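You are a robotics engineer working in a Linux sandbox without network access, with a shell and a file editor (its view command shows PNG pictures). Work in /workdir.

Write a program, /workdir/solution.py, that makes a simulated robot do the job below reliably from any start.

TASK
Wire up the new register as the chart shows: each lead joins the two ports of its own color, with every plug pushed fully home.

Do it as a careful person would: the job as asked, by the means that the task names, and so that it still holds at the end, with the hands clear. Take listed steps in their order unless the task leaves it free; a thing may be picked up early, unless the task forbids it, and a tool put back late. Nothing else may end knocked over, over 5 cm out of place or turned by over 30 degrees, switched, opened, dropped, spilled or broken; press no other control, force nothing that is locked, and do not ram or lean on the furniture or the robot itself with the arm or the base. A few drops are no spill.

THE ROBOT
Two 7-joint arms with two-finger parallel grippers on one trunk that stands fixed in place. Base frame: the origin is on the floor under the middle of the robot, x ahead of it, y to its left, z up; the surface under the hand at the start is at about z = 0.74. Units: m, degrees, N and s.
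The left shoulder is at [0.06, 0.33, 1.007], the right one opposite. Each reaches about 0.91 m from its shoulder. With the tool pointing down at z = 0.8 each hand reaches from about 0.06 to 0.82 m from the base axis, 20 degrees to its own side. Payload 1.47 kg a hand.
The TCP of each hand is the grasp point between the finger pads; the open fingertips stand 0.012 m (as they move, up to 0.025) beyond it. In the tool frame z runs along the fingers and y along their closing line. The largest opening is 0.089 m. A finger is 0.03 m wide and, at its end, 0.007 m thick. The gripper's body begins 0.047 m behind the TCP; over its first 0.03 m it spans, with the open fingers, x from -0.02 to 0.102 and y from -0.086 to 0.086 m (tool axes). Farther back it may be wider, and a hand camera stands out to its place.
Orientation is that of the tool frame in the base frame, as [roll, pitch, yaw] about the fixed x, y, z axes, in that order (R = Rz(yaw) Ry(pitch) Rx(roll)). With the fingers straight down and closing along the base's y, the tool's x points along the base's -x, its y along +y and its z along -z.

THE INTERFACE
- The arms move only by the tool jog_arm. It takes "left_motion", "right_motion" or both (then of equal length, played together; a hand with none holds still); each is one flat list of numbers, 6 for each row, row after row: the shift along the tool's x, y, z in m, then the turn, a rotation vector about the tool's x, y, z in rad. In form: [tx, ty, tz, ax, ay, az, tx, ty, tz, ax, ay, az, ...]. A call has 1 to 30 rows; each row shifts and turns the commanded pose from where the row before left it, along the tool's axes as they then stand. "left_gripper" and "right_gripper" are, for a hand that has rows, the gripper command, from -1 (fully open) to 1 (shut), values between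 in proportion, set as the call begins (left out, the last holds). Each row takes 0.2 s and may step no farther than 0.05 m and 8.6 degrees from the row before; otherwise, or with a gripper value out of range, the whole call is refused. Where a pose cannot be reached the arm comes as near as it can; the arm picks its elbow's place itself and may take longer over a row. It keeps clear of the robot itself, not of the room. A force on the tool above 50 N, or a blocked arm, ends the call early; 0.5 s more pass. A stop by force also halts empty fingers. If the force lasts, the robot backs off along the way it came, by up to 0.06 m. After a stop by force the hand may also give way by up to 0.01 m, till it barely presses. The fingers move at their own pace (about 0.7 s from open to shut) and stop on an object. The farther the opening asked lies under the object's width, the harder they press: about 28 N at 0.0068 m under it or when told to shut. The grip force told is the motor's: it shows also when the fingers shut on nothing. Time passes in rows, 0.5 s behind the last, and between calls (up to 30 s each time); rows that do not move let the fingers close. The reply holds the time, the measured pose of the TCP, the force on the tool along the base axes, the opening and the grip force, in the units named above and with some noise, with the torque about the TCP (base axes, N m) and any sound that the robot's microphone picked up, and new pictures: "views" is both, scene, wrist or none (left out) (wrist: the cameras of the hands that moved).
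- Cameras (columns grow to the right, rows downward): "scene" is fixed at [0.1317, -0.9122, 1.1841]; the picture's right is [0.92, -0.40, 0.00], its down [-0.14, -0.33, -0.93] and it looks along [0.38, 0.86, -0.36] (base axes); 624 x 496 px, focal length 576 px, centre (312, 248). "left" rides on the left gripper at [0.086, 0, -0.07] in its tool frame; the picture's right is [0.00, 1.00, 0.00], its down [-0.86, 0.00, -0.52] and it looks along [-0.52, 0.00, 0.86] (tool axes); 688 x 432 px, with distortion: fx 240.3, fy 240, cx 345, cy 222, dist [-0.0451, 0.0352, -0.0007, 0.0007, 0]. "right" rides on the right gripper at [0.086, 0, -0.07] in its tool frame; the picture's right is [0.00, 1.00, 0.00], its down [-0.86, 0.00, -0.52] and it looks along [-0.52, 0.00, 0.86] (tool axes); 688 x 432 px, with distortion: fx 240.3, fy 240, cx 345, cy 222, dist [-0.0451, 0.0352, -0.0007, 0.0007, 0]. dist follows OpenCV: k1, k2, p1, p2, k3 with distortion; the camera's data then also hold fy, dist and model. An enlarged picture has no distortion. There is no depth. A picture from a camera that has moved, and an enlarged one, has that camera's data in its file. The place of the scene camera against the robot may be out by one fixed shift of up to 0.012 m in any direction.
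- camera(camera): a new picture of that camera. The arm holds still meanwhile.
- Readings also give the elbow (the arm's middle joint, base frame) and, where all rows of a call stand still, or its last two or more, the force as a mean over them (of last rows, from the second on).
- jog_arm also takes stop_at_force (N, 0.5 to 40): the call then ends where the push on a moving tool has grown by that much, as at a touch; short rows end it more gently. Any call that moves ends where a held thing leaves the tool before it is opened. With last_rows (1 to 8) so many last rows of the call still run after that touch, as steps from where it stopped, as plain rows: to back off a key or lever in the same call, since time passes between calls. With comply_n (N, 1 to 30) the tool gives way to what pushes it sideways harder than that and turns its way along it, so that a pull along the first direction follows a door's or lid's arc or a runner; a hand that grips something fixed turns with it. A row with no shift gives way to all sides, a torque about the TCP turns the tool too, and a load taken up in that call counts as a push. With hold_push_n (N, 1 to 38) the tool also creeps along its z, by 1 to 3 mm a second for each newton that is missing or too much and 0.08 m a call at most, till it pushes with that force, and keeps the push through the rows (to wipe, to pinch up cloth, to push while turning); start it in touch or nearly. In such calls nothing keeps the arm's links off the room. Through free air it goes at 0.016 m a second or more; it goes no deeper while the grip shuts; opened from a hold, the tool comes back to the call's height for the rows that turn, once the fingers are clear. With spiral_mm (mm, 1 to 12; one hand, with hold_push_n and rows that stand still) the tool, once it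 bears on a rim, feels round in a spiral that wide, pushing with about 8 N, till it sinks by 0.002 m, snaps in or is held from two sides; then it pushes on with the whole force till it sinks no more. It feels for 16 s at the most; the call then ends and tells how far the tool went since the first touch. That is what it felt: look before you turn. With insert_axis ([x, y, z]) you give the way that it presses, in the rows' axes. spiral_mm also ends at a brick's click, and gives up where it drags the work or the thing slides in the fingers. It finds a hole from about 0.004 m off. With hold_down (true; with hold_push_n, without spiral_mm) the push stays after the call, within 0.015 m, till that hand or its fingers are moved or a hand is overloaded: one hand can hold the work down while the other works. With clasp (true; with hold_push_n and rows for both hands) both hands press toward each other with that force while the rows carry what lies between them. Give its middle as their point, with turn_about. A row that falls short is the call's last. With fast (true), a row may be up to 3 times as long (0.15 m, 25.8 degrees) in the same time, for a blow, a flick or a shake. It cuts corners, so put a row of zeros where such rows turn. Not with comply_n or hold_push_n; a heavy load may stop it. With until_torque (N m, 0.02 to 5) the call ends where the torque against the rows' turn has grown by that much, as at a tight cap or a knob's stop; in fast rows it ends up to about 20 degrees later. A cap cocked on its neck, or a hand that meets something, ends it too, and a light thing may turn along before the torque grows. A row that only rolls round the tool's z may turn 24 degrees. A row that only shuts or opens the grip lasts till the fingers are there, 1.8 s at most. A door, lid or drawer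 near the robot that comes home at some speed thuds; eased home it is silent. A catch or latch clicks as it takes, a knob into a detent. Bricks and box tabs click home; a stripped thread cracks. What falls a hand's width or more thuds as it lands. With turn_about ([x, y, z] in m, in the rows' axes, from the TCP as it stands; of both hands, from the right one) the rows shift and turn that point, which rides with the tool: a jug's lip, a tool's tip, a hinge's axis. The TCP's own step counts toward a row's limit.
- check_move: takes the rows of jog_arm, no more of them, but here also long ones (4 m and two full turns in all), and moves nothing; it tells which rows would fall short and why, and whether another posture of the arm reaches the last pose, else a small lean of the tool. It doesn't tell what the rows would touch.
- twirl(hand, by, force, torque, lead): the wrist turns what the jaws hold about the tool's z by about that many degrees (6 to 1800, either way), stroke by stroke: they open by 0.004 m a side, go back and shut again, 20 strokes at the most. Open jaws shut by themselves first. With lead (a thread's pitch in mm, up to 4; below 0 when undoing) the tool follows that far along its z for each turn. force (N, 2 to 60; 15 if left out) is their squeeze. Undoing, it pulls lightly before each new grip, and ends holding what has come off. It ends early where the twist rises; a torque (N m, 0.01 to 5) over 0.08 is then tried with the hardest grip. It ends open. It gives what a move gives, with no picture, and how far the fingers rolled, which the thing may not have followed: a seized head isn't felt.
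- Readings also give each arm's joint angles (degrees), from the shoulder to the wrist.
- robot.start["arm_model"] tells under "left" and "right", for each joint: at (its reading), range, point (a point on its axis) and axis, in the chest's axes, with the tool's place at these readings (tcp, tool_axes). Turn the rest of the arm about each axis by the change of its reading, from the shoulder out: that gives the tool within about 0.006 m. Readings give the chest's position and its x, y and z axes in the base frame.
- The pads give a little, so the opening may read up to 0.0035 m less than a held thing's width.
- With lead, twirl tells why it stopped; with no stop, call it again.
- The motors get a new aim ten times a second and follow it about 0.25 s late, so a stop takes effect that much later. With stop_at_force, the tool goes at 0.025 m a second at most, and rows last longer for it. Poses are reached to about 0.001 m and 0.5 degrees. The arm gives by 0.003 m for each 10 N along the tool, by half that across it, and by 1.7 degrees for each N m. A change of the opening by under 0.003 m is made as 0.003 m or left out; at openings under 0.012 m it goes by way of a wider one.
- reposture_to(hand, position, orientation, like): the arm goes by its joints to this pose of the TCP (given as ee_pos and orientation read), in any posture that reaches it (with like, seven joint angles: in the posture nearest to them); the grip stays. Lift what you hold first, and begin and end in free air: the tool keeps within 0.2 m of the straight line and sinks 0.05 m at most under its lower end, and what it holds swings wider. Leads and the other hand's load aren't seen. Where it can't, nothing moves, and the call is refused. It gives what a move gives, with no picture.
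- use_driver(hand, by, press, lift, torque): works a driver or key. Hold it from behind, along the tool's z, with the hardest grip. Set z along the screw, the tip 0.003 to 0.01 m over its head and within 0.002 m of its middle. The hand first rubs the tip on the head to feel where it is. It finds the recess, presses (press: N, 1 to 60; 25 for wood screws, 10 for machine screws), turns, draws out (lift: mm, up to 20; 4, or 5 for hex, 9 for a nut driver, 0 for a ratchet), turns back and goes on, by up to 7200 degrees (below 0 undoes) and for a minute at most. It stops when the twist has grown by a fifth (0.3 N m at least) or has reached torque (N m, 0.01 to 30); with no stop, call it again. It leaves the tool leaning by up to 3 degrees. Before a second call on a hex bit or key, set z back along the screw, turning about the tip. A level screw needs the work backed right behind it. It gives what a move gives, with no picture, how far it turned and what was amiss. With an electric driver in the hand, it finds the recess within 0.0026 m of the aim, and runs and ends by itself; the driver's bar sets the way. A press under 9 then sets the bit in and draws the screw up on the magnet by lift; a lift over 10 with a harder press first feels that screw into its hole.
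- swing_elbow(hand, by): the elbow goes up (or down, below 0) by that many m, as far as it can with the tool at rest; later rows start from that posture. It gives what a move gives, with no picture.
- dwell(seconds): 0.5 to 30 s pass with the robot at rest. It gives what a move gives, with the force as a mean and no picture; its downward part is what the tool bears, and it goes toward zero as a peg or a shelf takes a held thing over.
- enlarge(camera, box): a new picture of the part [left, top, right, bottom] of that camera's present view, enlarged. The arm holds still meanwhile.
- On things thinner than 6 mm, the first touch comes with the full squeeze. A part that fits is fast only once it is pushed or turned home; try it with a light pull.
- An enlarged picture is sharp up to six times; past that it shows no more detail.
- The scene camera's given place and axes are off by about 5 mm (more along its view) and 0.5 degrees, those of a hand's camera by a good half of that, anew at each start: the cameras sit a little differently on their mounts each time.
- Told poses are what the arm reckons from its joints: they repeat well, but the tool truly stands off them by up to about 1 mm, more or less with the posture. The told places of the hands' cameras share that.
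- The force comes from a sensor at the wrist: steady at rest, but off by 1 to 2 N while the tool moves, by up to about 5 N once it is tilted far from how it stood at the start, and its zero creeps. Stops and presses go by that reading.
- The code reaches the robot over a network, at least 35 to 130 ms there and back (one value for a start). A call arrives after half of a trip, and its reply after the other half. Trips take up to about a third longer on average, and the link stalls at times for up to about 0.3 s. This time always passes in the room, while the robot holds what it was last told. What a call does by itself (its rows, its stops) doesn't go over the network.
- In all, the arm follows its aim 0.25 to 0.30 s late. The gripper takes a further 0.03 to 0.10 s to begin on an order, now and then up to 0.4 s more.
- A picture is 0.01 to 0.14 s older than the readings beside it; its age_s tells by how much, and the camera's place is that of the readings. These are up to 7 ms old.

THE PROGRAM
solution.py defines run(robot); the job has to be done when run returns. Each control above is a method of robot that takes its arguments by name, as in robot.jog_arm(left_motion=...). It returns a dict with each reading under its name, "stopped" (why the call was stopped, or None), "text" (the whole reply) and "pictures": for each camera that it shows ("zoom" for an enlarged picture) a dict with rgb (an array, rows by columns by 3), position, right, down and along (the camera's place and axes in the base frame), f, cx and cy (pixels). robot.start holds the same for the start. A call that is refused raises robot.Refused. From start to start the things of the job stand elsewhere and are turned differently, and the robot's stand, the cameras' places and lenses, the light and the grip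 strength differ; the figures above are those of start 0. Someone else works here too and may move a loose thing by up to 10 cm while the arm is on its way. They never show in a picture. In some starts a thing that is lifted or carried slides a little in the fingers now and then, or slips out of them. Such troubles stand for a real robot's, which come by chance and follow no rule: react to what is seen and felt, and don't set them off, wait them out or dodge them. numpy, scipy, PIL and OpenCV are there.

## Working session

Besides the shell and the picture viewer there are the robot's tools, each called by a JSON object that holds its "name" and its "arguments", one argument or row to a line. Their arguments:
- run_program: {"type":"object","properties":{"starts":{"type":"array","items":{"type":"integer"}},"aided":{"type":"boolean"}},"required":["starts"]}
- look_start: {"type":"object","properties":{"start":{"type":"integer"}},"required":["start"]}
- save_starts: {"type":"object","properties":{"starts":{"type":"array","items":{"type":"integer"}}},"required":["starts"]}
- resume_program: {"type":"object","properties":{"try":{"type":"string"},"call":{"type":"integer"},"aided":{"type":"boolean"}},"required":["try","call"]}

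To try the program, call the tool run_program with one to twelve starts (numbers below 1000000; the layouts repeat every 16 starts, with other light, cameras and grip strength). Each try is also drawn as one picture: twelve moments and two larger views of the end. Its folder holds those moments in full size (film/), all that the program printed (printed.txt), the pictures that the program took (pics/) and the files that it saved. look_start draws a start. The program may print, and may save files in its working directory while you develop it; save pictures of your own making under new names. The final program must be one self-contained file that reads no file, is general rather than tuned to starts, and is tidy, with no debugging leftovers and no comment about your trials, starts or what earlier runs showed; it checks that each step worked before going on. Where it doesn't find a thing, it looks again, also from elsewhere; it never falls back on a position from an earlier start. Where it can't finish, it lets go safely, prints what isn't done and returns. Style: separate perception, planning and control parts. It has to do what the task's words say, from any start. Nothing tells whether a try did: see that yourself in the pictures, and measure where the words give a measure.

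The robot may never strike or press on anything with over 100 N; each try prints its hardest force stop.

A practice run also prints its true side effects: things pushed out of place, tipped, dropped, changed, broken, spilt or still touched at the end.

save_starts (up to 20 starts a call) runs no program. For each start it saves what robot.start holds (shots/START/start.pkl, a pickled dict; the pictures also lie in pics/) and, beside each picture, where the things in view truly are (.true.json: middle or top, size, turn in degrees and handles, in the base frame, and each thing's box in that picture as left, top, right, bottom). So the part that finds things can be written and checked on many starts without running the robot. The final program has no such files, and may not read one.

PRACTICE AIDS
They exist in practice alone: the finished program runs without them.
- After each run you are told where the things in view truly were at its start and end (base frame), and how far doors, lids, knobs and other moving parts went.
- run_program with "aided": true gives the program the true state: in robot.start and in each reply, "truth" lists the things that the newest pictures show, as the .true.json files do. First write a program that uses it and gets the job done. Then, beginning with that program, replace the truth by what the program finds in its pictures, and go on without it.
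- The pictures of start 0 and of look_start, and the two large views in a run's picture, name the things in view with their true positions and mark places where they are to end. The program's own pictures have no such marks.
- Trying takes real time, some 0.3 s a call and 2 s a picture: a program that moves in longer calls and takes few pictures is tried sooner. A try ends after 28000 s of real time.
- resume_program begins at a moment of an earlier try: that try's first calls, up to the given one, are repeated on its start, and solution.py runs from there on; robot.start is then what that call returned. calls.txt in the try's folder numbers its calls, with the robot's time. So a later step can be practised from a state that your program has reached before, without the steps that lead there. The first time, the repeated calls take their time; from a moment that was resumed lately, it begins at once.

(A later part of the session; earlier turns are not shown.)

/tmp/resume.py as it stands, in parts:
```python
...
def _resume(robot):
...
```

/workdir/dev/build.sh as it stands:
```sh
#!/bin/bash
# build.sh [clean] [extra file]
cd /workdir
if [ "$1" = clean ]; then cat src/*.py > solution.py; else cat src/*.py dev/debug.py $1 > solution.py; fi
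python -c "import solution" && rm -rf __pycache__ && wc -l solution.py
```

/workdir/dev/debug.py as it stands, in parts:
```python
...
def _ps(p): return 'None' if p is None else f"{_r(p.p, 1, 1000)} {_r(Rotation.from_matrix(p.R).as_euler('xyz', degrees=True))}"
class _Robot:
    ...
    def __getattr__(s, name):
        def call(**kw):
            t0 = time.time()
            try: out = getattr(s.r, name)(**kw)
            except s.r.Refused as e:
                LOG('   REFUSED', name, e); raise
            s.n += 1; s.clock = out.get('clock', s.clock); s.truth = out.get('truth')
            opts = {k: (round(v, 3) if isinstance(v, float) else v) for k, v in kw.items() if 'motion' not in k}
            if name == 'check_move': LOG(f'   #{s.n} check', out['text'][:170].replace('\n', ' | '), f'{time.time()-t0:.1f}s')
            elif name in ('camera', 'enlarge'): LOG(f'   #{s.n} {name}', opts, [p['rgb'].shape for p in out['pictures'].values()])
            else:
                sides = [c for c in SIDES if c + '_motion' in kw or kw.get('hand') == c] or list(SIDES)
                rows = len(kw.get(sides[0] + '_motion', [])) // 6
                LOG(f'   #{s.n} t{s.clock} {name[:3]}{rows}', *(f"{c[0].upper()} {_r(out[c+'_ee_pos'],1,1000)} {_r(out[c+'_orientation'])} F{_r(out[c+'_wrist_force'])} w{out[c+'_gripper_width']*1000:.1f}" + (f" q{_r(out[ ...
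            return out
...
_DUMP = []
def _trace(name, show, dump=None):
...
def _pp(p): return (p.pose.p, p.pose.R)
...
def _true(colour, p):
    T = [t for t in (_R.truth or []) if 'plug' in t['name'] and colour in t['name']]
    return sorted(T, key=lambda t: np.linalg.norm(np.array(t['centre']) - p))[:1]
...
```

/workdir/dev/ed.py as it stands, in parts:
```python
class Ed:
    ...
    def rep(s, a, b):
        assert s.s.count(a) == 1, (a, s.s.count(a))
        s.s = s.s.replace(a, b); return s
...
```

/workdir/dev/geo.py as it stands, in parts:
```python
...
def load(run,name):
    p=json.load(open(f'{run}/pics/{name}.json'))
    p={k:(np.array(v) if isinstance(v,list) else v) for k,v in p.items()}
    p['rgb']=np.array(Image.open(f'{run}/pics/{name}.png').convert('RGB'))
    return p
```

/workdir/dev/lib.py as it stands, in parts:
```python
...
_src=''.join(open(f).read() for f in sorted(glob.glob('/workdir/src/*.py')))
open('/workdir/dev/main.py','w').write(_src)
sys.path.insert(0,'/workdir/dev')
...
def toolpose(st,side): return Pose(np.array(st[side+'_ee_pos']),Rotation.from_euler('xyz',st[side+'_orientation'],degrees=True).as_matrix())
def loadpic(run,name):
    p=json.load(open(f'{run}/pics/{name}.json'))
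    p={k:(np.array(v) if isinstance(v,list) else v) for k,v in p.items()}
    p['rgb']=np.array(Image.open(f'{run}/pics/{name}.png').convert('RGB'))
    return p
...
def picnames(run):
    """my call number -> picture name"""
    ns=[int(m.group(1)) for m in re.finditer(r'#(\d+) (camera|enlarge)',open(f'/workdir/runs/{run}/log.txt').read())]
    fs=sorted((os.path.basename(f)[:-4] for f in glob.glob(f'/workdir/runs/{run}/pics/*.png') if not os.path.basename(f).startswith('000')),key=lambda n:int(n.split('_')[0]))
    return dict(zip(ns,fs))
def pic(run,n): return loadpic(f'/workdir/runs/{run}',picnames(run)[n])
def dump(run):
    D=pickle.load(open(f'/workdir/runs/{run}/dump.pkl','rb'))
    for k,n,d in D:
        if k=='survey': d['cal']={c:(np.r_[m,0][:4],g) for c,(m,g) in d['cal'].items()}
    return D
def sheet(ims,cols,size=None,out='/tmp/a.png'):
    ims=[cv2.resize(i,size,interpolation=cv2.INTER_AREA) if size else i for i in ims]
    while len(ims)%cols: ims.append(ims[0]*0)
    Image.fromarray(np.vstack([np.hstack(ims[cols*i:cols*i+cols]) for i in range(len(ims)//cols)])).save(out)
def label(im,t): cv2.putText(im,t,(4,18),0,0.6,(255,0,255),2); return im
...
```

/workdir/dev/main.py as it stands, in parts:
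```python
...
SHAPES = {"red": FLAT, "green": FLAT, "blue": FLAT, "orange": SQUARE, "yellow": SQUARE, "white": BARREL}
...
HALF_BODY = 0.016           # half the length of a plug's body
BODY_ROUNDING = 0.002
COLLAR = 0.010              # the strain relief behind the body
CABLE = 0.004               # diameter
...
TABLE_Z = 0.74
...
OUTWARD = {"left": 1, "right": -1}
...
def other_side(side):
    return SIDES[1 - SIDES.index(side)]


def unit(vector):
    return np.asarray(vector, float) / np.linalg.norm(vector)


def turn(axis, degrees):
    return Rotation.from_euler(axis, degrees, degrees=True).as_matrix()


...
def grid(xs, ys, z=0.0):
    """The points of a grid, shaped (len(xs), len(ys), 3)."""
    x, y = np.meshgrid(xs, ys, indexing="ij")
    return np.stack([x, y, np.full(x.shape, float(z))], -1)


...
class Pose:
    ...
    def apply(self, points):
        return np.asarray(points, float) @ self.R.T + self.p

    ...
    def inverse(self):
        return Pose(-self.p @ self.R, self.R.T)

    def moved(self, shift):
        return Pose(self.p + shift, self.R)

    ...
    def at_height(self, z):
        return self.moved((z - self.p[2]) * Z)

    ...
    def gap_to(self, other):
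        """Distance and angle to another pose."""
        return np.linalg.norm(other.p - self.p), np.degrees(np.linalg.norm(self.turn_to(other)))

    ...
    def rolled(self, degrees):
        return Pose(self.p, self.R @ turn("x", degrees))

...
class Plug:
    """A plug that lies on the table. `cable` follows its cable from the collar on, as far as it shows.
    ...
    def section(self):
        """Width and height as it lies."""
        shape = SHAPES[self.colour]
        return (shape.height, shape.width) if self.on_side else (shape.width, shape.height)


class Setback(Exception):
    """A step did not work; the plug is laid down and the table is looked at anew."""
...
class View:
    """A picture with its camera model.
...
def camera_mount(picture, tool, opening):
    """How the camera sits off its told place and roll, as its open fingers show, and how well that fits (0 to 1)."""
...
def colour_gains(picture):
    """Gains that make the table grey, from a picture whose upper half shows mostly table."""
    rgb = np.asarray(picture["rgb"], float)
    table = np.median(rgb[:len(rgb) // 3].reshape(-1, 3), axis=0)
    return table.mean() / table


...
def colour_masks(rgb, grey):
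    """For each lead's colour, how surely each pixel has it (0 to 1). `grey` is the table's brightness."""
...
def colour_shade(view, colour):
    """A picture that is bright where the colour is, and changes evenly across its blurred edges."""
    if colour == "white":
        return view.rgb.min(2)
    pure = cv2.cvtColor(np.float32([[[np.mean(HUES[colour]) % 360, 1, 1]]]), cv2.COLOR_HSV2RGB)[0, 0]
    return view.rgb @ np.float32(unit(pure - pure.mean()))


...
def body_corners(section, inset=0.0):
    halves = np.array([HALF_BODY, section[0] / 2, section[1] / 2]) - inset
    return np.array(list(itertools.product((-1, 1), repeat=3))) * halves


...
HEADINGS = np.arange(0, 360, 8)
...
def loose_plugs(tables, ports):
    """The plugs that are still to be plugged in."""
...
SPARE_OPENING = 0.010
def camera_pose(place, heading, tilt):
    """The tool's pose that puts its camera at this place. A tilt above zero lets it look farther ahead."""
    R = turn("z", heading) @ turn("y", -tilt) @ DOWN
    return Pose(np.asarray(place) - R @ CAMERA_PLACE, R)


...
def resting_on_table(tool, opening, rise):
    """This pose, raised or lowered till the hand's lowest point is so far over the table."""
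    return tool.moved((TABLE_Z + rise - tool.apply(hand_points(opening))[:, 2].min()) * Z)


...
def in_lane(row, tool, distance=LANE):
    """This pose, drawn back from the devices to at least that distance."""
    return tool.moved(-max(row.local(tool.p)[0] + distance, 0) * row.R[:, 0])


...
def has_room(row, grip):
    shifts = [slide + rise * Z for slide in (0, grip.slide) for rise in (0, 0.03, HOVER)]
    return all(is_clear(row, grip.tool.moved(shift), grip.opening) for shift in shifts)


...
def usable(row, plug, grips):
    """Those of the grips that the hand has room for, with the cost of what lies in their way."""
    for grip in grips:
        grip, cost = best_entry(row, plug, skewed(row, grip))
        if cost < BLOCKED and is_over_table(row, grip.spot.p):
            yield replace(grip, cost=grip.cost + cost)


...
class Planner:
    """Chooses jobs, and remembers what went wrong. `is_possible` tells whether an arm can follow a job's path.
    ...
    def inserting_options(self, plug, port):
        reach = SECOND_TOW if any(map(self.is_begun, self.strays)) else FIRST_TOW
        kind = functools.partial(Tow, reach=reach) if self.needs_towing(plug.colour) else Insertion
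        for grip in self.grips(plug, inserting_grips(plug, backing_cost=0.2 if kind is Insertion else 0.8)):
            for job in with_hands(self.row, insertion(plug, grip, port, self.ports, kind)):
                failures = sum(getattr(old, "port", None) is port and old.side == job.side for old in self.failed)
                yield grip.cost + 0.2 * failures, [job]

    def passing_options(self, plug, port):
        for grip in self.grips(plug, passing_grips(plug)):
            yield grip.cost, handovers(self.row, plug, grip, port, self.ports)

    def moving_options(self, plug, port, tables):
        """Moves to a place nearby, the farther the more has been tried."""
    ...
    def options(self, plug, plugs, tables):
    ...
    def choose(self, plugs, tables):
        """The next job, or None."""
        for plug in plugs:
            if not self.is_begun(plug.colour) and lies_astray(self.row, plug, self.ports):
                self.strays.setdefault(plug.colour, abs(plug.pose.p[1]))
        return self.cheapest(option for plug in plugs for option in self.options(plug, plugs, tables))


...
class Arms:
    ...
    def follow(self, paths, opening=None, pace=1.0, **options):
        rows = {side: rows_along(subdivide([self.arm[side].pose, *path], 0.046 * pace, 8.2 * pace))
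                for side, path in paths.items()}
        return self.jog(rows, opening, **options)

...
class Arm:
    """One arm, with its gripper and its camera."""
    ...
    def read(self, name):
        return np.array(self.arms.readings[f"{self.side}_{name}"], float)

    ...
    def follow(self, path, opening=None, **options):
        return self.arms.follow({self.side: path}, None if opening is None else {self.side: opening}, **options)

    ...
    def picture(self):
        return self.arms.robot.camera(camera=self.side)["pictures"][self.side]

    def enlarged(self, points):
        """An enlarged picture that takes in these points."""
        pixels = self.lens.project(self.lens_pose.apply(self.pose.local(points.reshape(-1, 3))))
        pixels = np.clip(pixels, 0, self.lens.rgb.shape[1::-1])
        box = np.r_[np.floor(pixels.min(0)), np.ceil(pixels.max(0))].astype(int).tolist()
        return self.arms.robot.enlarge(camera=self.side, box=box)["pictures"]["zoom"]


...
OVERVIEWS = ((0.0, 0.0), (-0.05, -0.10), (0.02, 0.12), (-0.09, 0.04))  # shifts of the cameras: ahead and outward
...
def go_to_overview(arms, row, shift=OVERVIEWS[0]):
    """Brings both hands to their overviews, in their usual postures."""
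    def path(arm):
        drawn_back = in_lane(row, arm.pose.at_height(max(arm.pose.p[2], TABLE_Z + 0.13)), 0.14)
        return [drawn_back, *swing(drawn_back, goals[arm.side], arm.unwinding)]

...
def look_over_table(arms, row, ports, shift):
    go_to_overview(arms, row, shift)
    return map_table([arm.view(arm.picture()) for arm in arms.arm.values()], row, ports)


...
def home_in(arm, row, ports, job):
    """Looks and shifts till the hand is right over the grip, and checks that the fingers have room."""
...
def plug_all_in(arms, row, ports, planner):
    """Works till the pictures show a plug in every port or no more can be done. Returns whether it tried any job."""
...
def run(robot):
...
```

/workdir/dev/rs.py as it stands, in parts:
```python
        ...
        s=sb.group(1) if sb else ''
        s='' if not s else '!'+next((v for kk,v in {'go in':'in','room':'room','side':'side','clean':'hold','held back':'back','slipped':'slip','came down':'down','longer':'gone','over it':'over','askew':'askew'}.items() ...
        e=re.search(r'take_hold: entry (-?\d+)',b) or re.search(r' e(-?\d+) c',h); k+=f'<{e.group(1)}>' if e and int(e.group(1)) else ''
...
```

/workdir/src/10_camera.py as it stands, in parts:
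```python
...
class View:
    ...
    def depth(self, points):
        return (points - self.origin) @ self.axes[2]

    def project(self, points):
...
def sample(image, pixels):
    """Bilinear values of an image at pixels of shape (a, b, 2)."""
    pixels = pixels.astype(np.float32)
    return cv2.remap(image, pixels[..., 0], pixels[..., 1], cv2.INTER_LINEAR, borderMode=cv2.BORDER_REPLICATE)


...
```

View /tmp/a.png

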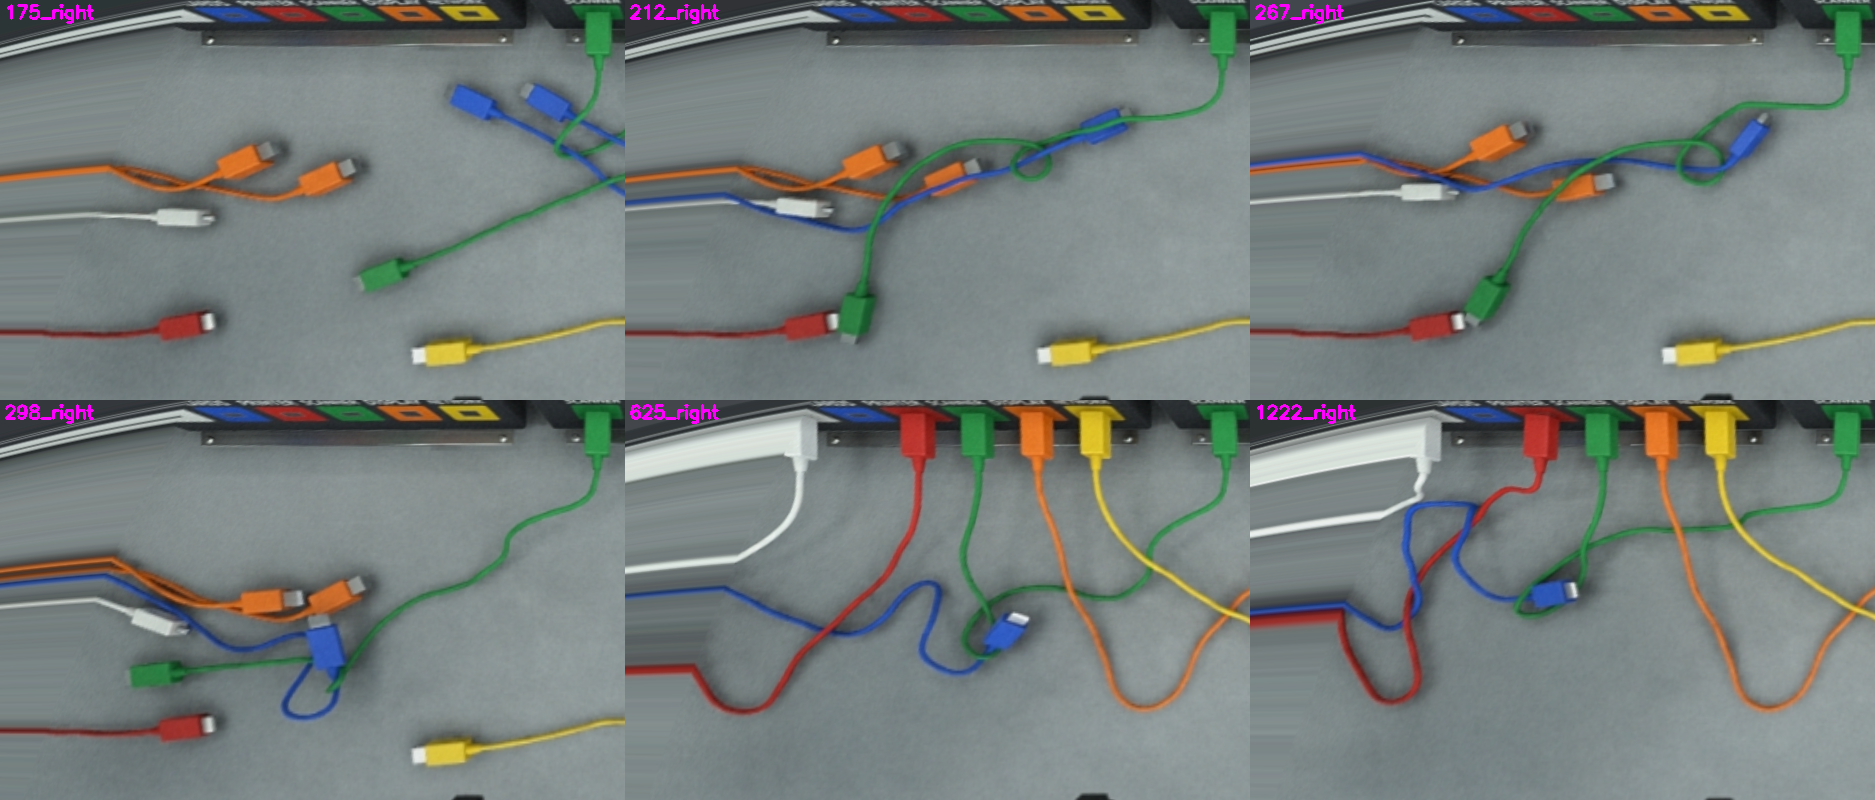

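```bash
cd /workdir && cp src/10_camera.py old/src_v19/ && cat > /tmp/e.py <<'E'
import sys; sys.path.insert(0,'dev')
from ed import Ed
with Ed('00_head') as e:
    e.rep('from scipy import ndimage\n','from scipy import ndimage, optimize\n')
    e.rep('''    pitch: float = None         # how far its nose dips, if that is settled
''','''    pitch: float = None         # how far its nose dips, if that is settled
    is_aloft: bool = False      # other leads hold it off the table, and its pose was found from several views
''')
    e.rep('''class LiesOtherwise(Setback):''','''class NotThere(Setback):
    """A closer look does not show a plug or its cable where the overview put it."""


class LiesOtherwise(Setback):''')
with Ed('30_plugs') as e:
    e.rep('''def holds_plug(tables, port):''','''def extents(pixels):
    """How far some pixels reach in each direction of the picture."""
    angles = np.radians(HEADINGS)
    return (pixels @ [np.cos(angles), np.sin(angles)]).max(0)


def body_pixels(view, colour, near):
    """The pixels of the plug's body that shows nearest to this place."""
    def disc(radius):
        return cv2.getStructuringElement(cv2.MORPH_ELLIPSE, (2 * round(radius * scale) + 1,) * 2)

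    scale = view.focal[0] / view.depth(near)
    own = np.uint8(colour_masks(view.rgb, np.median(view.rgb))[colour] > 0.9)
    thick = cv2.morphologyEx(cv2.morphologyEx(own, cv2.MORPH_CLOSE, disc(0.003)), cv2.MORPH_OPEN, disc(0.005))
    labels, count = ndimage.label(cv2.dilate(thick, disc(0.0012)))
    bodies = [np.argwhere(labels * own == number + 1)[:, ::-1] for number in range(count)]
    return min(bodies, key=lambda body: np.linalg.norm(body.mean(0) - view.project(near)), default=[])


def fit_body(views, bodies, shape, near):
    """The pose of a body that has these pixels in these views, whichever end is its tip's, and the mean miss."""
    corners, targets = body_corners((shape.width, shape.height), BODY_ROUNDING), [extents(body) for body in bodies]

    def place(values):
        return Pose(near + 0.001 * values[:3], turn("xyz", values[3:6]))

    def misses(values):
        pose, rounding = place(values), BODY_ROUNDING + 0.001 * np.tanh(values[6])
        return np.ravel([(extents(view.project(pose.apply(corners))) - target) * view.depth(pose.p) / view.focal[0]
                         for view, target in zip(views, targets)]) + rounding

    fits = [optimize.least_squares(lambda values: misses(values) / 0.0002, [0, 0, 0, *angles, 0], loss="soft_l1")
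            for angles in itertools.product((20, 70, 110, 160), (-30, 30), (0, 60, 120))]
    best = min(fits, key=lambda fit: fit.cost).x
    return place(best), np.abs(misses(best)).mean()


def find_plug_aloft(views, plug):
    """The plug as several views show it, if it is held off the table; otherwise None."""
    bodies = [body_pixels(view, plug.colour, plug.pose.p) for view in views]
    if not all(map(len, bodies)):
        return None
    pose, miss = fit_body(views, bodies, SHAPES[plug.colour], plug.pose.p)

    def collar_shade(trial):
        collar = trial.apply(grid(-HALF_BODY - np.linspace(0.2, 1, 9) * COLLAR, [0]))
        return sum(sample(colour_shade(view, plug.colour), view.project(collar)).sum() for view in views)

    pose = max(pose, Pose(pose.p, pose.R @ turn("z", 180)), key=collar_shade)
    quarters = max(range(4), key=lambda count: pose.rolled(90 * count).R[2, 2])
    aloft = replace(plug, pose=pose.rolled(90 * quarters), on_side=quarters % 2 == 1, is_hidden=False, is_aloft=True)
    return aloft if miss < 0.0006 and pose.p[2] - aloft.section[1] / 2 > TABLE_Z + 0.002 else None


def holds_plug(tables, port):''')
with Ed('40_plan') as e:
    e.rep('''def parking_pose(side):''','''def poses_round(row, place):
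    """Three poses from which a hand sees this place from different sides."""
    places = [place * (1, 1, 0) + (x, y, TABLE_Z + 0.27) for x, y in ((0.04, 0.09), (-0.07, 0), (0.04, -0.09))]
    return [in_lane(row, camera_pose(place, row.yaw + 180, -16)) for place in places]


def parking_pose(side):''')
    e.rep('''            yield replace(grip, cost=grip.cost + cost)
''','''            yield replace(grip, cost=grip.cost + cost)


def usable_aloft(row, plug, grips):
    """The grips, raised to a plug that is held off the table, as far as the hand has room for them."""
    for grip in grips:
        level = replace(grip, spot=Pose((TABLE_Z + plug.section[1] / 2) * Z), spare=1.6 * SPARE_OPENING, rise=-0.002)
        tool = grip.spot @ level.spot.inverse() @ level.tool
        rise = tool.p[2] - resting_on_table(tool, level.opening, 0).p[2]
        raised = replace(level, spot=grip.spot, rise=max(rise, grip.rise), cost=0.2 + 0.02 * grip.tilt)
        if rise > -0.007 and has_room(row, raised):
            yield raised
''')
    e.rep('''        self.strays = {}  #''','''        self.elusive = set()  # the colours of plugs that were not where the overview put them
        self.strays = {}  #''')
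    e.rep('''            self.failed.append(job)
''','''            self.failed.append(job)
        elif job.ends_in_port:
            self.elusive.discard(colour)
        if isinstance(setback, NotThere) and not SHAPES[colour].is_round:
            self.elusive.add(colour)
''')
    e.rep('''for grip in usable(self.row, plug, grips)]''','''for grip in (usable_aloft if plug.is_aloft else usable)(self.row, plug, grips)]''')
    e.rep('''    def options(self, plug, plugs, tables):''','''    def options(self, plug, plugs, tables, aloft):''')
    e.rep('''            options = [*self.moving_options(plug, port, tables), *self.inserting_options(plug, port),
                       *self.passing_options(plug, port)]''','''            options = [*self.moving_options(plug, port, tables), *self.inserting_options(aloft or plug, port),
                       *self.passing_options(aloft or plug, port)]''')
    e.rep('''    def choose(self, plugs, tables):
        """The next job, or None."""''','''    def choose(self, plugs, tables, aloft):
        """The next job, or None. `aloft` gives, for some of the plugs, how they are held off the table."""''')
    e.rep('self.options(plug, plugs, tables))','self.options(plug, plugs, tables, aloft.get(plug)))')
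with Ed('50_control') as e:
    e.rep('''def look_at_grip(arm, row, ports, job):''','''def look_round_plug(arms, row, plug):
    """Looks at a plug from three sides. Returns it as seen if it is held off the table, otherwise None."""
    arm, views = arms.arm["left" if plug.pose.p[1] > 0 else "right"], []
    idle = other_side(arm.side)
    for pose in poses_round(row, plug.pose.p):
        arms.follow({arm.side: [pose], idle: [parking_pose(idle)]})
        views.append(arm.view(arm.enlarged(plug.pose.p + grid((-0.06, 0.06), (-0.06, 0.06), 0.01))))
    go_to_overview(arms, row)
    return find_plug_aloft(views, plug)


def look_at_grip(arm, row, ports, job):''')
    e.rep('raise Setback("it is no longer where it lay")','raise NotThere("it is not where it seemed to lie")')
    e.rep('''    landing = over_cables.moved(grip.slide)
    arm.follow([landing.at_height(arm.pose.p[2]), landing.moved(0.035 * Z)], grip.opening)
''','''    landing = over_cables.moved(grip.slide)
    above = landing.moved(0.035 * unit(Z - landing.R[2, 1] * landing.R[:, 1]))  # in the plane between the fingers
    arm.follow([above.at_height(arm.pose.p[2]), above], grip.opening)
''')
    e.rep('''    job = home_in(arm, row, ports, job)
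    try:''','''    if not job.plug.is_aloft:
        job = home_in(arm, row, ports, job)
    try:''')
    e.rep('''        job = planner.choose(loose_plugs(tables, ports), tables)
''','''        plugs = loose_plugs(tables, ports)
        aloft = {plug: look_round_plug(arms, row, plug) for plug in plugs if plug.colour in planner.elusive}
        job = planner.choose(plugs, tables, aloft)
''')
E
python /tmp/e.py; awk 'length>120' src/*.py
cat >> dev/debug.py <<'E'
_trace('fit_body', lambda o, *a: f'{_ps(o[0])} miss {o[1]*1000:.2f}')
_trace('find_plug_aloft', lambda o, v, p: (f'{_ps(o.pose)} side {o.on_side}' if o else 'None') + ' truth ' + str(_LT[-1:]), lambda o, v, p: dict(colour=p.colour, pose=_pp(p)))
_LT = []
_enl = Arm.enlarged
def _enl_truth(arm, points):
    out = _enl(arm, points); c = points.reshape(-1, 3).mean(0)
    _LT.extend((t['name'], t['centre'], t['yaw'], t['tilt']) for t in _true('', c))
    return out
Arm.enlarged = _enl_truth
E
sed -i "s/'longer':'gone'/'longer':'gone','seemed':'gone'/" dev/rs.py
cat > /tmp/np3.py <<'E'
def _run(robot):
    getcwd, os.getcwd = os.getcwd, lambda: 'start237'
    arms, row, ports = _resume(robot); os.getcwd = getcwd
    for side, arm in arms.arm.items(): arm.mount, arm.gains = (np.array(v) for v in _CAL[side])
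    _DUMP[0][2]['cal'] = {c: (m.mount, m.gains) for c, m in arms.arm.items()}
    tables = look_over_table(arms, row, ports, OVERVIEWS[0])
    for p in ports: p.filled = holds_plug(tables, p)
    P = Planner(row, ports, functools.partial(arms.can_do, row)); P.strays = {'blue': 0.2, 'orange': 0.1}; P.elusive = {'blue'}
    plug_all_in(arms, row, ports, P)
    print('open ports', [p.colour for p in ports if not p.filled])
E
cd dev && python - <<'E' >> /tmp/np3.py
from lib import *
st=pickle.load(open('/workdir/shots/0/start.pkl','rb')); C={}
for side,n in (('left','002_zoom'),('right','003_zoom')):
    cam=lambda p: Pose(np.array(p['position']),np.array([p['right'],p['down'],p['along']]).T)
    rel=cam(st['pictures'][side]).inverse()@toolpose(st,side)
    p=loadpic('/workdir/runs/074_start1021',n)
    nominal=camera_pose((0.30,0.22*OUTWARD[side],TABLE_Z+0.34),0,-12); tool=cam(p)@rel
    m,f=camera_mount(p,tool,0.0888); print('#',side,tool.gap_to(nominal),f)
    C[side]=(m.tolist(),colour_gains(p).tolist())
print('_CAL =',C)
E
tail -3 /tmp/np3.py; cat /workdir/runs/074_start1021/pics/002_zoom.json | head -c 600
```

```text
# left (np.float64(0.00027306632099988025), np.float64(0.1747752108213025)) 0.8821138211382112
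# right (np.float64(0.000653642050388407), np.float64(0.18069084213811756)) 0.9634146341463414
_CAL = {'left': ([0.002445882592686822, -0.004498404393257718, -0.002749784286538889, -0.29839140485171384], [1.0559139784946237, 0.9859437751004015, 0.9627450980392156]), 'right': ([0.0005757923116246566, 0.0006631466744772268, -0.004093081715277463, -0.12685314020305202], [1.0559006211180124, 0.9770114942528736, 0.9714285714285714])}
{"position": [0.3011, 0.2194, 1.081], "right": [-0.0014, 1.0, 0.0011], "down": [0.9448, 0.0009, 0.3278], "along": [0.3278, 0.0015, -0.9448], "f": 525.2, "cx": 340.0, "cy": 131.6, "age_s": 0.031}
```

```bash
cd /workdir && paste <(grep "camera\|enlarge" runs/074_start1021/calls.txt | cut -d' ' -f1) <(ls runs/074_start1021/pics/*.png | xargs -n1 basename | grep -v ^000 | sort -n) | grep -E "\s(297|395|624|697|907|1119|1221)_"; python dev/res.py 062_237:221:3 /tmp/np3.py
```

```text
258	297_left.png
351	395_left.png
572	624_left.png
643	697_left.png
848	907_left.png
1057	1119_left.png
1158	1221_left.png
2453 solution.py
```

{"name": "resume_program", "arguments": {
  "try": "074_start1021",
  "call": 257,
  "aided": true
}}

```text
start 1021: the program ran to its end; ended at 642 s after 53 calls; force stops 1, the hardest at 50 N; side effects: none; picture: runs/075_start1021/film.png
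truly, at the start (base frame, m): white lead middle [0.395, 0.21, 0.743]; white plug middle [0.351, 0.047, 0.746], turned 171.0 degrees; white plug middle [0.398, 0.094, 0.746], turned 171.0 degrees; blue lead middle [0.41, -0.247, 0.744]; blue plug middle [0.477, -0.094, 0.746], turned -31.0 degrees; blue plug middle [0.489, -0.159, 0.746], turned -30.0 degrees; red lead middle [0.327, 0.306, 0.743]; red plug middle [0.31, 0.138, 0.745], turned 180.0 degrees; red plug middle [0.349, 0.192, 0.745], turned 180.0 degrees; green lead middle [0.426, -0.174, 0.743]; green plug middle [0.351, -0.024, 0.745], turned 21.0 degrees; green plug middle [0.407, -0.059, 0.745], turned 22.0 degrees; orange lead middle [0.437, 0.188, 0.743]; orange plug middle [0.429, 0.02, 0.747], turned -156.0 degrees; orange plug middle [0.443, 0.085, 0.747], turned -156.0 degrees; yellow lead middle [0.262, -0.241, 0.743]
truly, at the end (base frame, m): white lead middle [0.42, 0.317, 0.75]; white plug middle [0.534, 0.425, 0.776], turned -90.0 degrees; white plug middle [0.394, 0.157, 0.746], turned 160.0 degrees; blue lead middle [0.408, 0.147, 0.753]; blue plug middle [0.533, 0.334, 0.776], turned -89.0 degrees; blue plug middle [0.374, -0.011, 0.765], turned -79.0 degrees; red lead middle [0.382, 0.285, 0.747]; red plug middle [0.308, 0.138, 0.745], turned -173.0 degrees; red plug middle [0.533, 0.218, 0.776], turned -90.0 degrees; green lead middle [0.406, -0.042, 0.754]; green plug middle [0.352, 0.151, 0.745], turned -177.0 degrees; green plug middle [0.533, -0.205, 0.776], turned -91.0 degrees; orange lead middle [0.433, 0.173, 0.743]; orange plug middle [0.414, 0.012, 0.747], turned -154.0 degrees; orange plug middle [0.411, 0.067, 0.747], turned -175.0 degrees; yellow lead middle [0.353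, -0.305, 0.749]
blue lead: it is not where it seemed to lie; looking again.
blue lead: it is not where it seemed to lie; looking again.
blue lead: a finger came down on something; looking again.
open ports ['white', 'yellow', 'orange', 'green', 'orange', 'red', 'blue']
clock 642.0 calls 53
```

```bash
cd /workdir; grep -v "^   #" runs/075*/log.txt | cut -c1-210
```

```text
look_over_table:  (0.8s)
look_over_table:  (0.8s)
loose_plugs: red[308.0, 138.0]h-87 green[352.0, 160.0]h94 blue[373.0, -15.0]h6 orange[414.0, 14.0]h-66 orange[412.0, 69.0]h-84 yellow[288.0, -80.0]h95SIDE white[395.0, 157.0]h-110 filled w11 g11 y11 r11 b11 (1.
fit_body: [374.4, 2.4, 769.8] [-178.1, -17.0, 6.6] miss 0.77 (2.1s)
find_plug_aloft: None truth [('blue plug', [0.376, 0.003, 0.769], -78.0, 100)] (2.3s)
choose_job: left blue[373.0, -15.0]h6 body[368.0, -15.0] s0 t5 e0 c0.66 -> Insertion [534.0, 67.0]h0 turns -174 -6 cost 0.17 (2.3s)
look_at_grip: SETBACK it is not where it seemed to lie
do_job: SETBACK it is not where it seemed to lie
look_over_table:  (0.9s)
loose_plugs: red[308.0, 138.0]h-87 green[352.0, 160.0]h94 blue[373.0, -15.0]h6 orange[413.0, 15.0]h-63SIDE orange[411.0, 69.0]h-85 yellow[289.0, -80.0]h95SIDE white[395.0, 157.0]h-111 filled w11 g11 y11 r11 b11
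fit_body: [374.5, 2.6, 770.6] [175.6, 16.8, -173.3] miss 0.75 (1.9s)
find_plug_aloft: None truth [('blue plug', [0.376, 0.003, 0.769], -78.0, 100)] (2.2s)
choose_job: right blue[373.0, -15.0]h6 body[368.0, -15.0] s0 t5 e0 c1.77 -> Insertion [534.0, 67.0]h0 turns 186 -6 cost 0.19 (1.8s)
look_at_grip: SETBACK it is not where it seemed to lie
do_job: SETBACK it is not where it seemed to lie
look_over_table:  (0.7s)
loose_plugs: red[308.0, 138.0]h-87 green[352.0, 159.0]h94 blue[372.0, -15.0]h6 orange[413.0, 14.0]h-63SIDE orange[411.0, 69.0]h-84 yellow[289.0, -80.0]h95SIDE white[395.0, 157.0]h-110 filled w11 g11 y11 r11 b11
fit_body: [374.4, 2.6, 770.8] [48.5, -10.9, 6.8] miss 0.78 (1.6s)
find_plug_aloft: None truth [('blue plug', [0.376, 0.003, 0.769], -78.0, 100)] (1.8s)
choose_job: left blue[372.0, -15.0]h6 CABLE[318.0, -11.0] s0 t0 e0 c0.96 -> PlugMove [460.0, -15.0]h6 turns 76 -0 cost 0.02 (1.8s)
look_at_grip: blue[372.0, -15.0]h6 obs 0.29 moved [-8.7, 2.0, 0.0] [0.0, 0.0, 0.0] (0.4s)
take_hold: SETBACK a finger came down on something
do_job: SETBACK a finger came down on something
look_over_table:  (0.8s)
```

```bash
cd /workdir && cat > dev/al.py <<'E'
"""al.py run:index ... : the three views of a plug aloft"""
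import sys; sys.path.insert(0,'/workdir/dev')
from lib import *
def cases(run):
    D=dump(run); S=[d for k,n,d in D if k=='survey'][0]; log=open(f'/workdir/runs/{run}/log.txt').read()
    Z_=[(int(a),b) for a,b in re.findall(r"#(\d+) enlarge \{'camera': '(\w+)'",log)]; tr=re.findall('find_plug_aloft.* truth (.*)',log)
    for (k,n,d),t in zip([x for x in D if x[0]=='find_plug_aloft'],tr):
        yield [View(pic(run,m),*S['cal'][c]) for m,c in Z_ if m<=n][-3:], Plug(d['colour'],Pose(*d['pose'])), t
if __name__=='__main__':
    ims=[]
    for a in sys.argv[1:]:
        run,*ii=a.split(':'); C=list(cases(run.replace('_','_start')))
        for i in map(int,ii) if ii else range(len(C)):
            views,plug,t=C[i]; got=[]; fb=fit_body
            main.fit_body=lambda *a:(got.append(fb(*a)),got[-1])[1]
            t0=time.time(); out=find_plug_aloft(views,plug)
            pose=out.pose.rolled(90*out.on_side) if out else got[0][0] if got else plug.pose
            print(run,i,bool(out),(pose.p*1000).round(1),Rotation.from_matrix(pose.R).as_euler('xyz',degrees=True).round(),got and round(got[0][1]*1000,2),t[:60],f'{time.time()-t0:.1f}s')
            for v in views:
                im=np.ascontiguousarray(np.clip(v.rgb*135/np.median(v.rgb),0,255).astype('u1')); c=v.project(pose.p); k=2.0
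                im=cv2.warpAffine(im,np.float32([[k,0,150-k*c[0]],[0,k,150-k*c[1]]]),(300,300))
                f=lambda P:((P-c)*k+150).round().astype(np.int32); b=body_pixels(v,plug.colour,plug.pose.p)
                if len(b): cv2.polylines(im,[cv2.convexHull(f(b))],True,(255,255,0),1)
                s=SHAPES[plug.colour]; cs=f(v.project(pose.apply(body_corners((s.width,s.height),0.0006))))
                for x,y in itertools.combinations(range(8),2):
                    if bin(x^y).count('1')==1: cv2.line(im,tuple(cs[x]),tuple(cs[y]),(255,0,255),1)
                ims.append(im)
    sheet(ims,6 if len(ims)>3 else 3)
E
python dev/al.py 075_1021:0:2
```

```text
075_1021 0 False [374.4   2.4 769.8] [-178.  -17.    7.] 0.77 [('blue plug', [0.376, 0.003, 0.769], -78.0, 100)] (2.3s) 2.0s
075_1021 2 False [374.4   2.6 770.8] [ 48. -11.   7.] 0.78 [('blue plug', [0.376, 0.003, 0.769], -78.0, 100)] (1.8s) 2.3s
```

View /tmp/a.png

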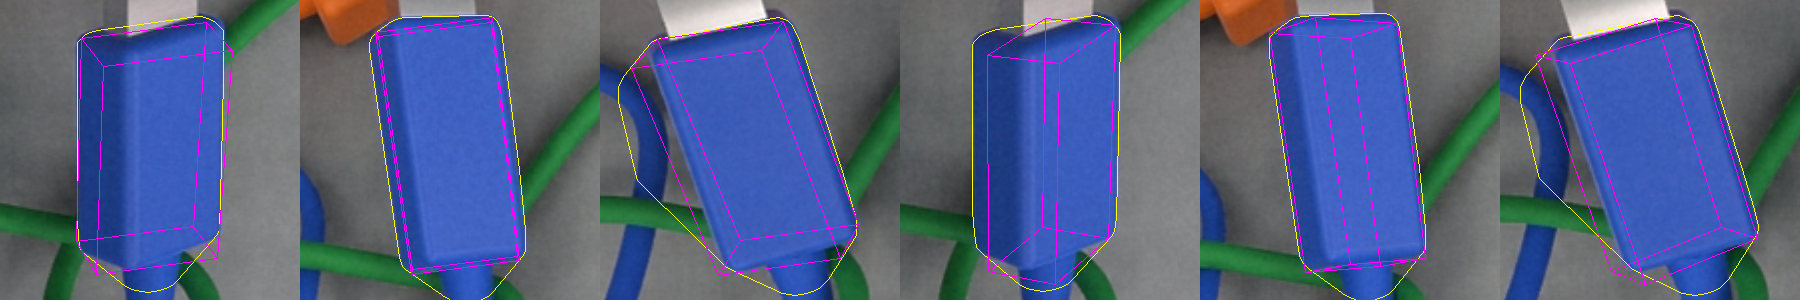

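```bash
cd /workdir && python - <<'E'
p='src/30_plugs.py'; s=open(p).read()
a,b=s.index('def extents(pixels)'),s.index('    def collar_shade(trial):')
s=s[:a]+'''def silhouette(view, colour):
    """How many pixels each pixel lies inside the things of this colour; below zero, outside."""
    own = colour_masks(view.rgb, np.median(view.rgb))[colour] > 0.9
    return ndimage.gaussian_filter(ndimage.distance_transform_edt(own) - ndimage.distance_transform_edt(~own), 1)


def body_middle(views, silhouettes, near):
    """The middle of the plug's body that these views show nearest to a place, or None."""
    middles = []
    for view, inside in zip(views, silhouettes):
        labels, count = ndimage.label(inside > 1.1 * CABLE * view.focal[0] / view.depth(near))
        if not count:
            return None
        blobs = np.array(ndimage.center_of_mass(inside, labels, range(1, count + 1)))[:, ::-1]
        middles.append(blobs[np.argmin(np.linalg.norm(blobs - view.project(near), axis=1))])
    return optimize.least_squares(lambda p: np.ravel([view.project(p) for view in views]) - np.ravel(middles), near).x


def fit_body(views, silhouettes, shape, middle):
    """The pose of the body that has these silhouettes, whichever end is its tip's, and the misfit (0 to 1)."""
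    corners = body_corners((shape.width, shape.height), BODY_ROUNDING)

    def place(values):
        return Pose(middle + 0.0003 * values[:3], turn("xyz", values[3:6]))

    def misses(values):
        pose, depths = place(values), []
        for view, inside in zip(views, silhouettes):
            pixels = view.project(pose.apply(corners))
            hull = pixels[cv2.convexHull(pixels.astype(np.float32), returnPoints=False).ravel()]
            ways = np.cumsum(np.linalg.norm(hull - np.roll(hull, 1, axis=0), axis=1))
            rim = [np.interp(np.linspace(0, ways[-1], 60), ways, column, period=ways[-1]) for column in hull.T[::-1]]
            depths += [ndimage.map_coordinates(inside, rim, order=1) * view.depth(pose.p) / view.focal[0]]
        return (np.ravel(depths) - BODY_ROUNDING) / 0.0004 - np.tanh(values[6])

    fits = [optimize.least_squares(misses, [0, 0, 0, *angles, 0], loss="cauchy", max_nfev=20)
            for angles in itertools.product((20, 70, 110, 160), (-30, 30), (0, 45, 90, 135))]
    best = optimize.least_squares(misses, min(fits, key=lambda fit: fit.cost).x, loss="cauchy")
    return place(best.x), np.mean(np.abs(best.fun) > 1)


def find_plug_aloft(views, plug):
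    """The plug as several views show it, if it is held off the table; otherwise None."""
    silhouettes = [silhouette(view, plug.colour) for view in views]
    middle = body_middle(views, silhouettes, plug.pose.p)
    if middle is None:
        return None
    pose, misfit = fit_body(views, silhouettes, SHAPES[plug.colour], middle)

'''+s[b:]
s=s.replace('if miss < 0.0006 and','if misfit < 0.35 and')
open(p,'w').write(s)
E
sed -i 's/o\[1\]\*1000:.2f/o[1]:.2f/' dev/debug.py; sed -i 's/got\[0\]\[1\]\*1000/got[0][1]/' dev/al.py; awk 'length>120' src/*.py; python dev/al.py 075_1021
```

```text
075_1021 0 True [375.2   2.3 768.4] [ 28. -10.   7.] 0.27 [('blue plug', [0.376, 0.003, 0.769], -78.0, 100)] (2.3s) 3.6sTraceback (most recent call last):
  File "/workdir/dev/al.py", line 22, in <module>
    f=lambda P:((P-c)*k+150).round().astype(np.int32); b=body_pixels(v,plug.colour,plug.pose.p)
                                                         ^^^^^^^^^^^
NameError: name 'body_pixels' is not defined. Did you mean: 'body_middle'?
```

View /tmp/a.png

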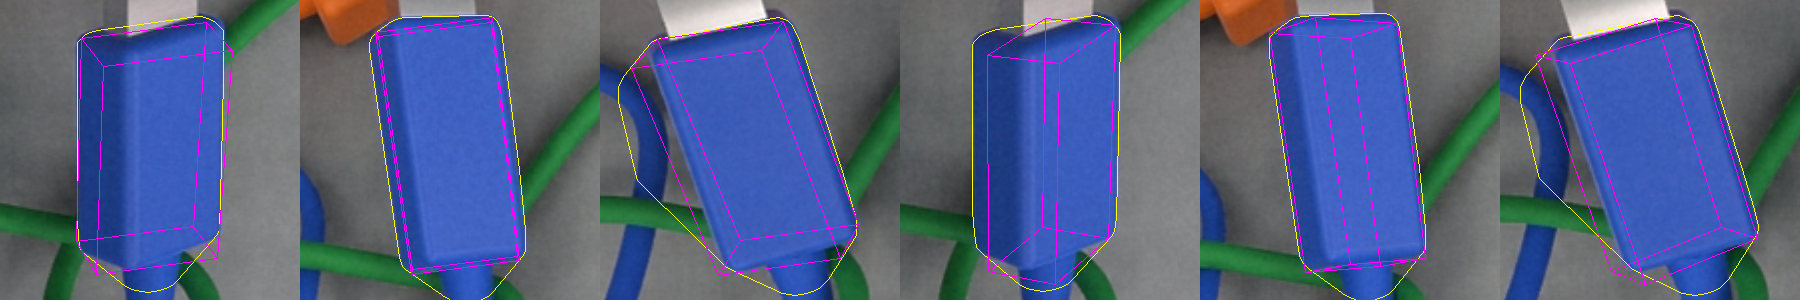

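```bash
cd /workdir && sed -i 's/; b=body_pixels(v,plug.colour,plug.pose.p)//; /if len(b): cv2.polylines/d' dev/al.py && python dev/al.py 075_1021 && python dev/al.py 075_1021:0:2 >/dev/null
```

```text
075_1021 0 True [375.2   2.3 768.4] [ 28. -10.   7.] 0.27 [('blue plug', [0.376, 0.003, 0.769], -78.0, 100)] (2.3s) 4.0s
075_1021 1 True [375.4   2.4 768.8] [ 28. -10.   7.] 0.22 [('blue plug', [0.376, 0.003, 0.769], -78.0, 100)] (2.2s) 4.0s
075_1021 2 True [375.3   2.7 768.5] [ 28. -10.   7.] 0.27 [('blue plug', [0.376, 0.003, 0.769], -78.0, 100)] (1.8s) 3.3s
```

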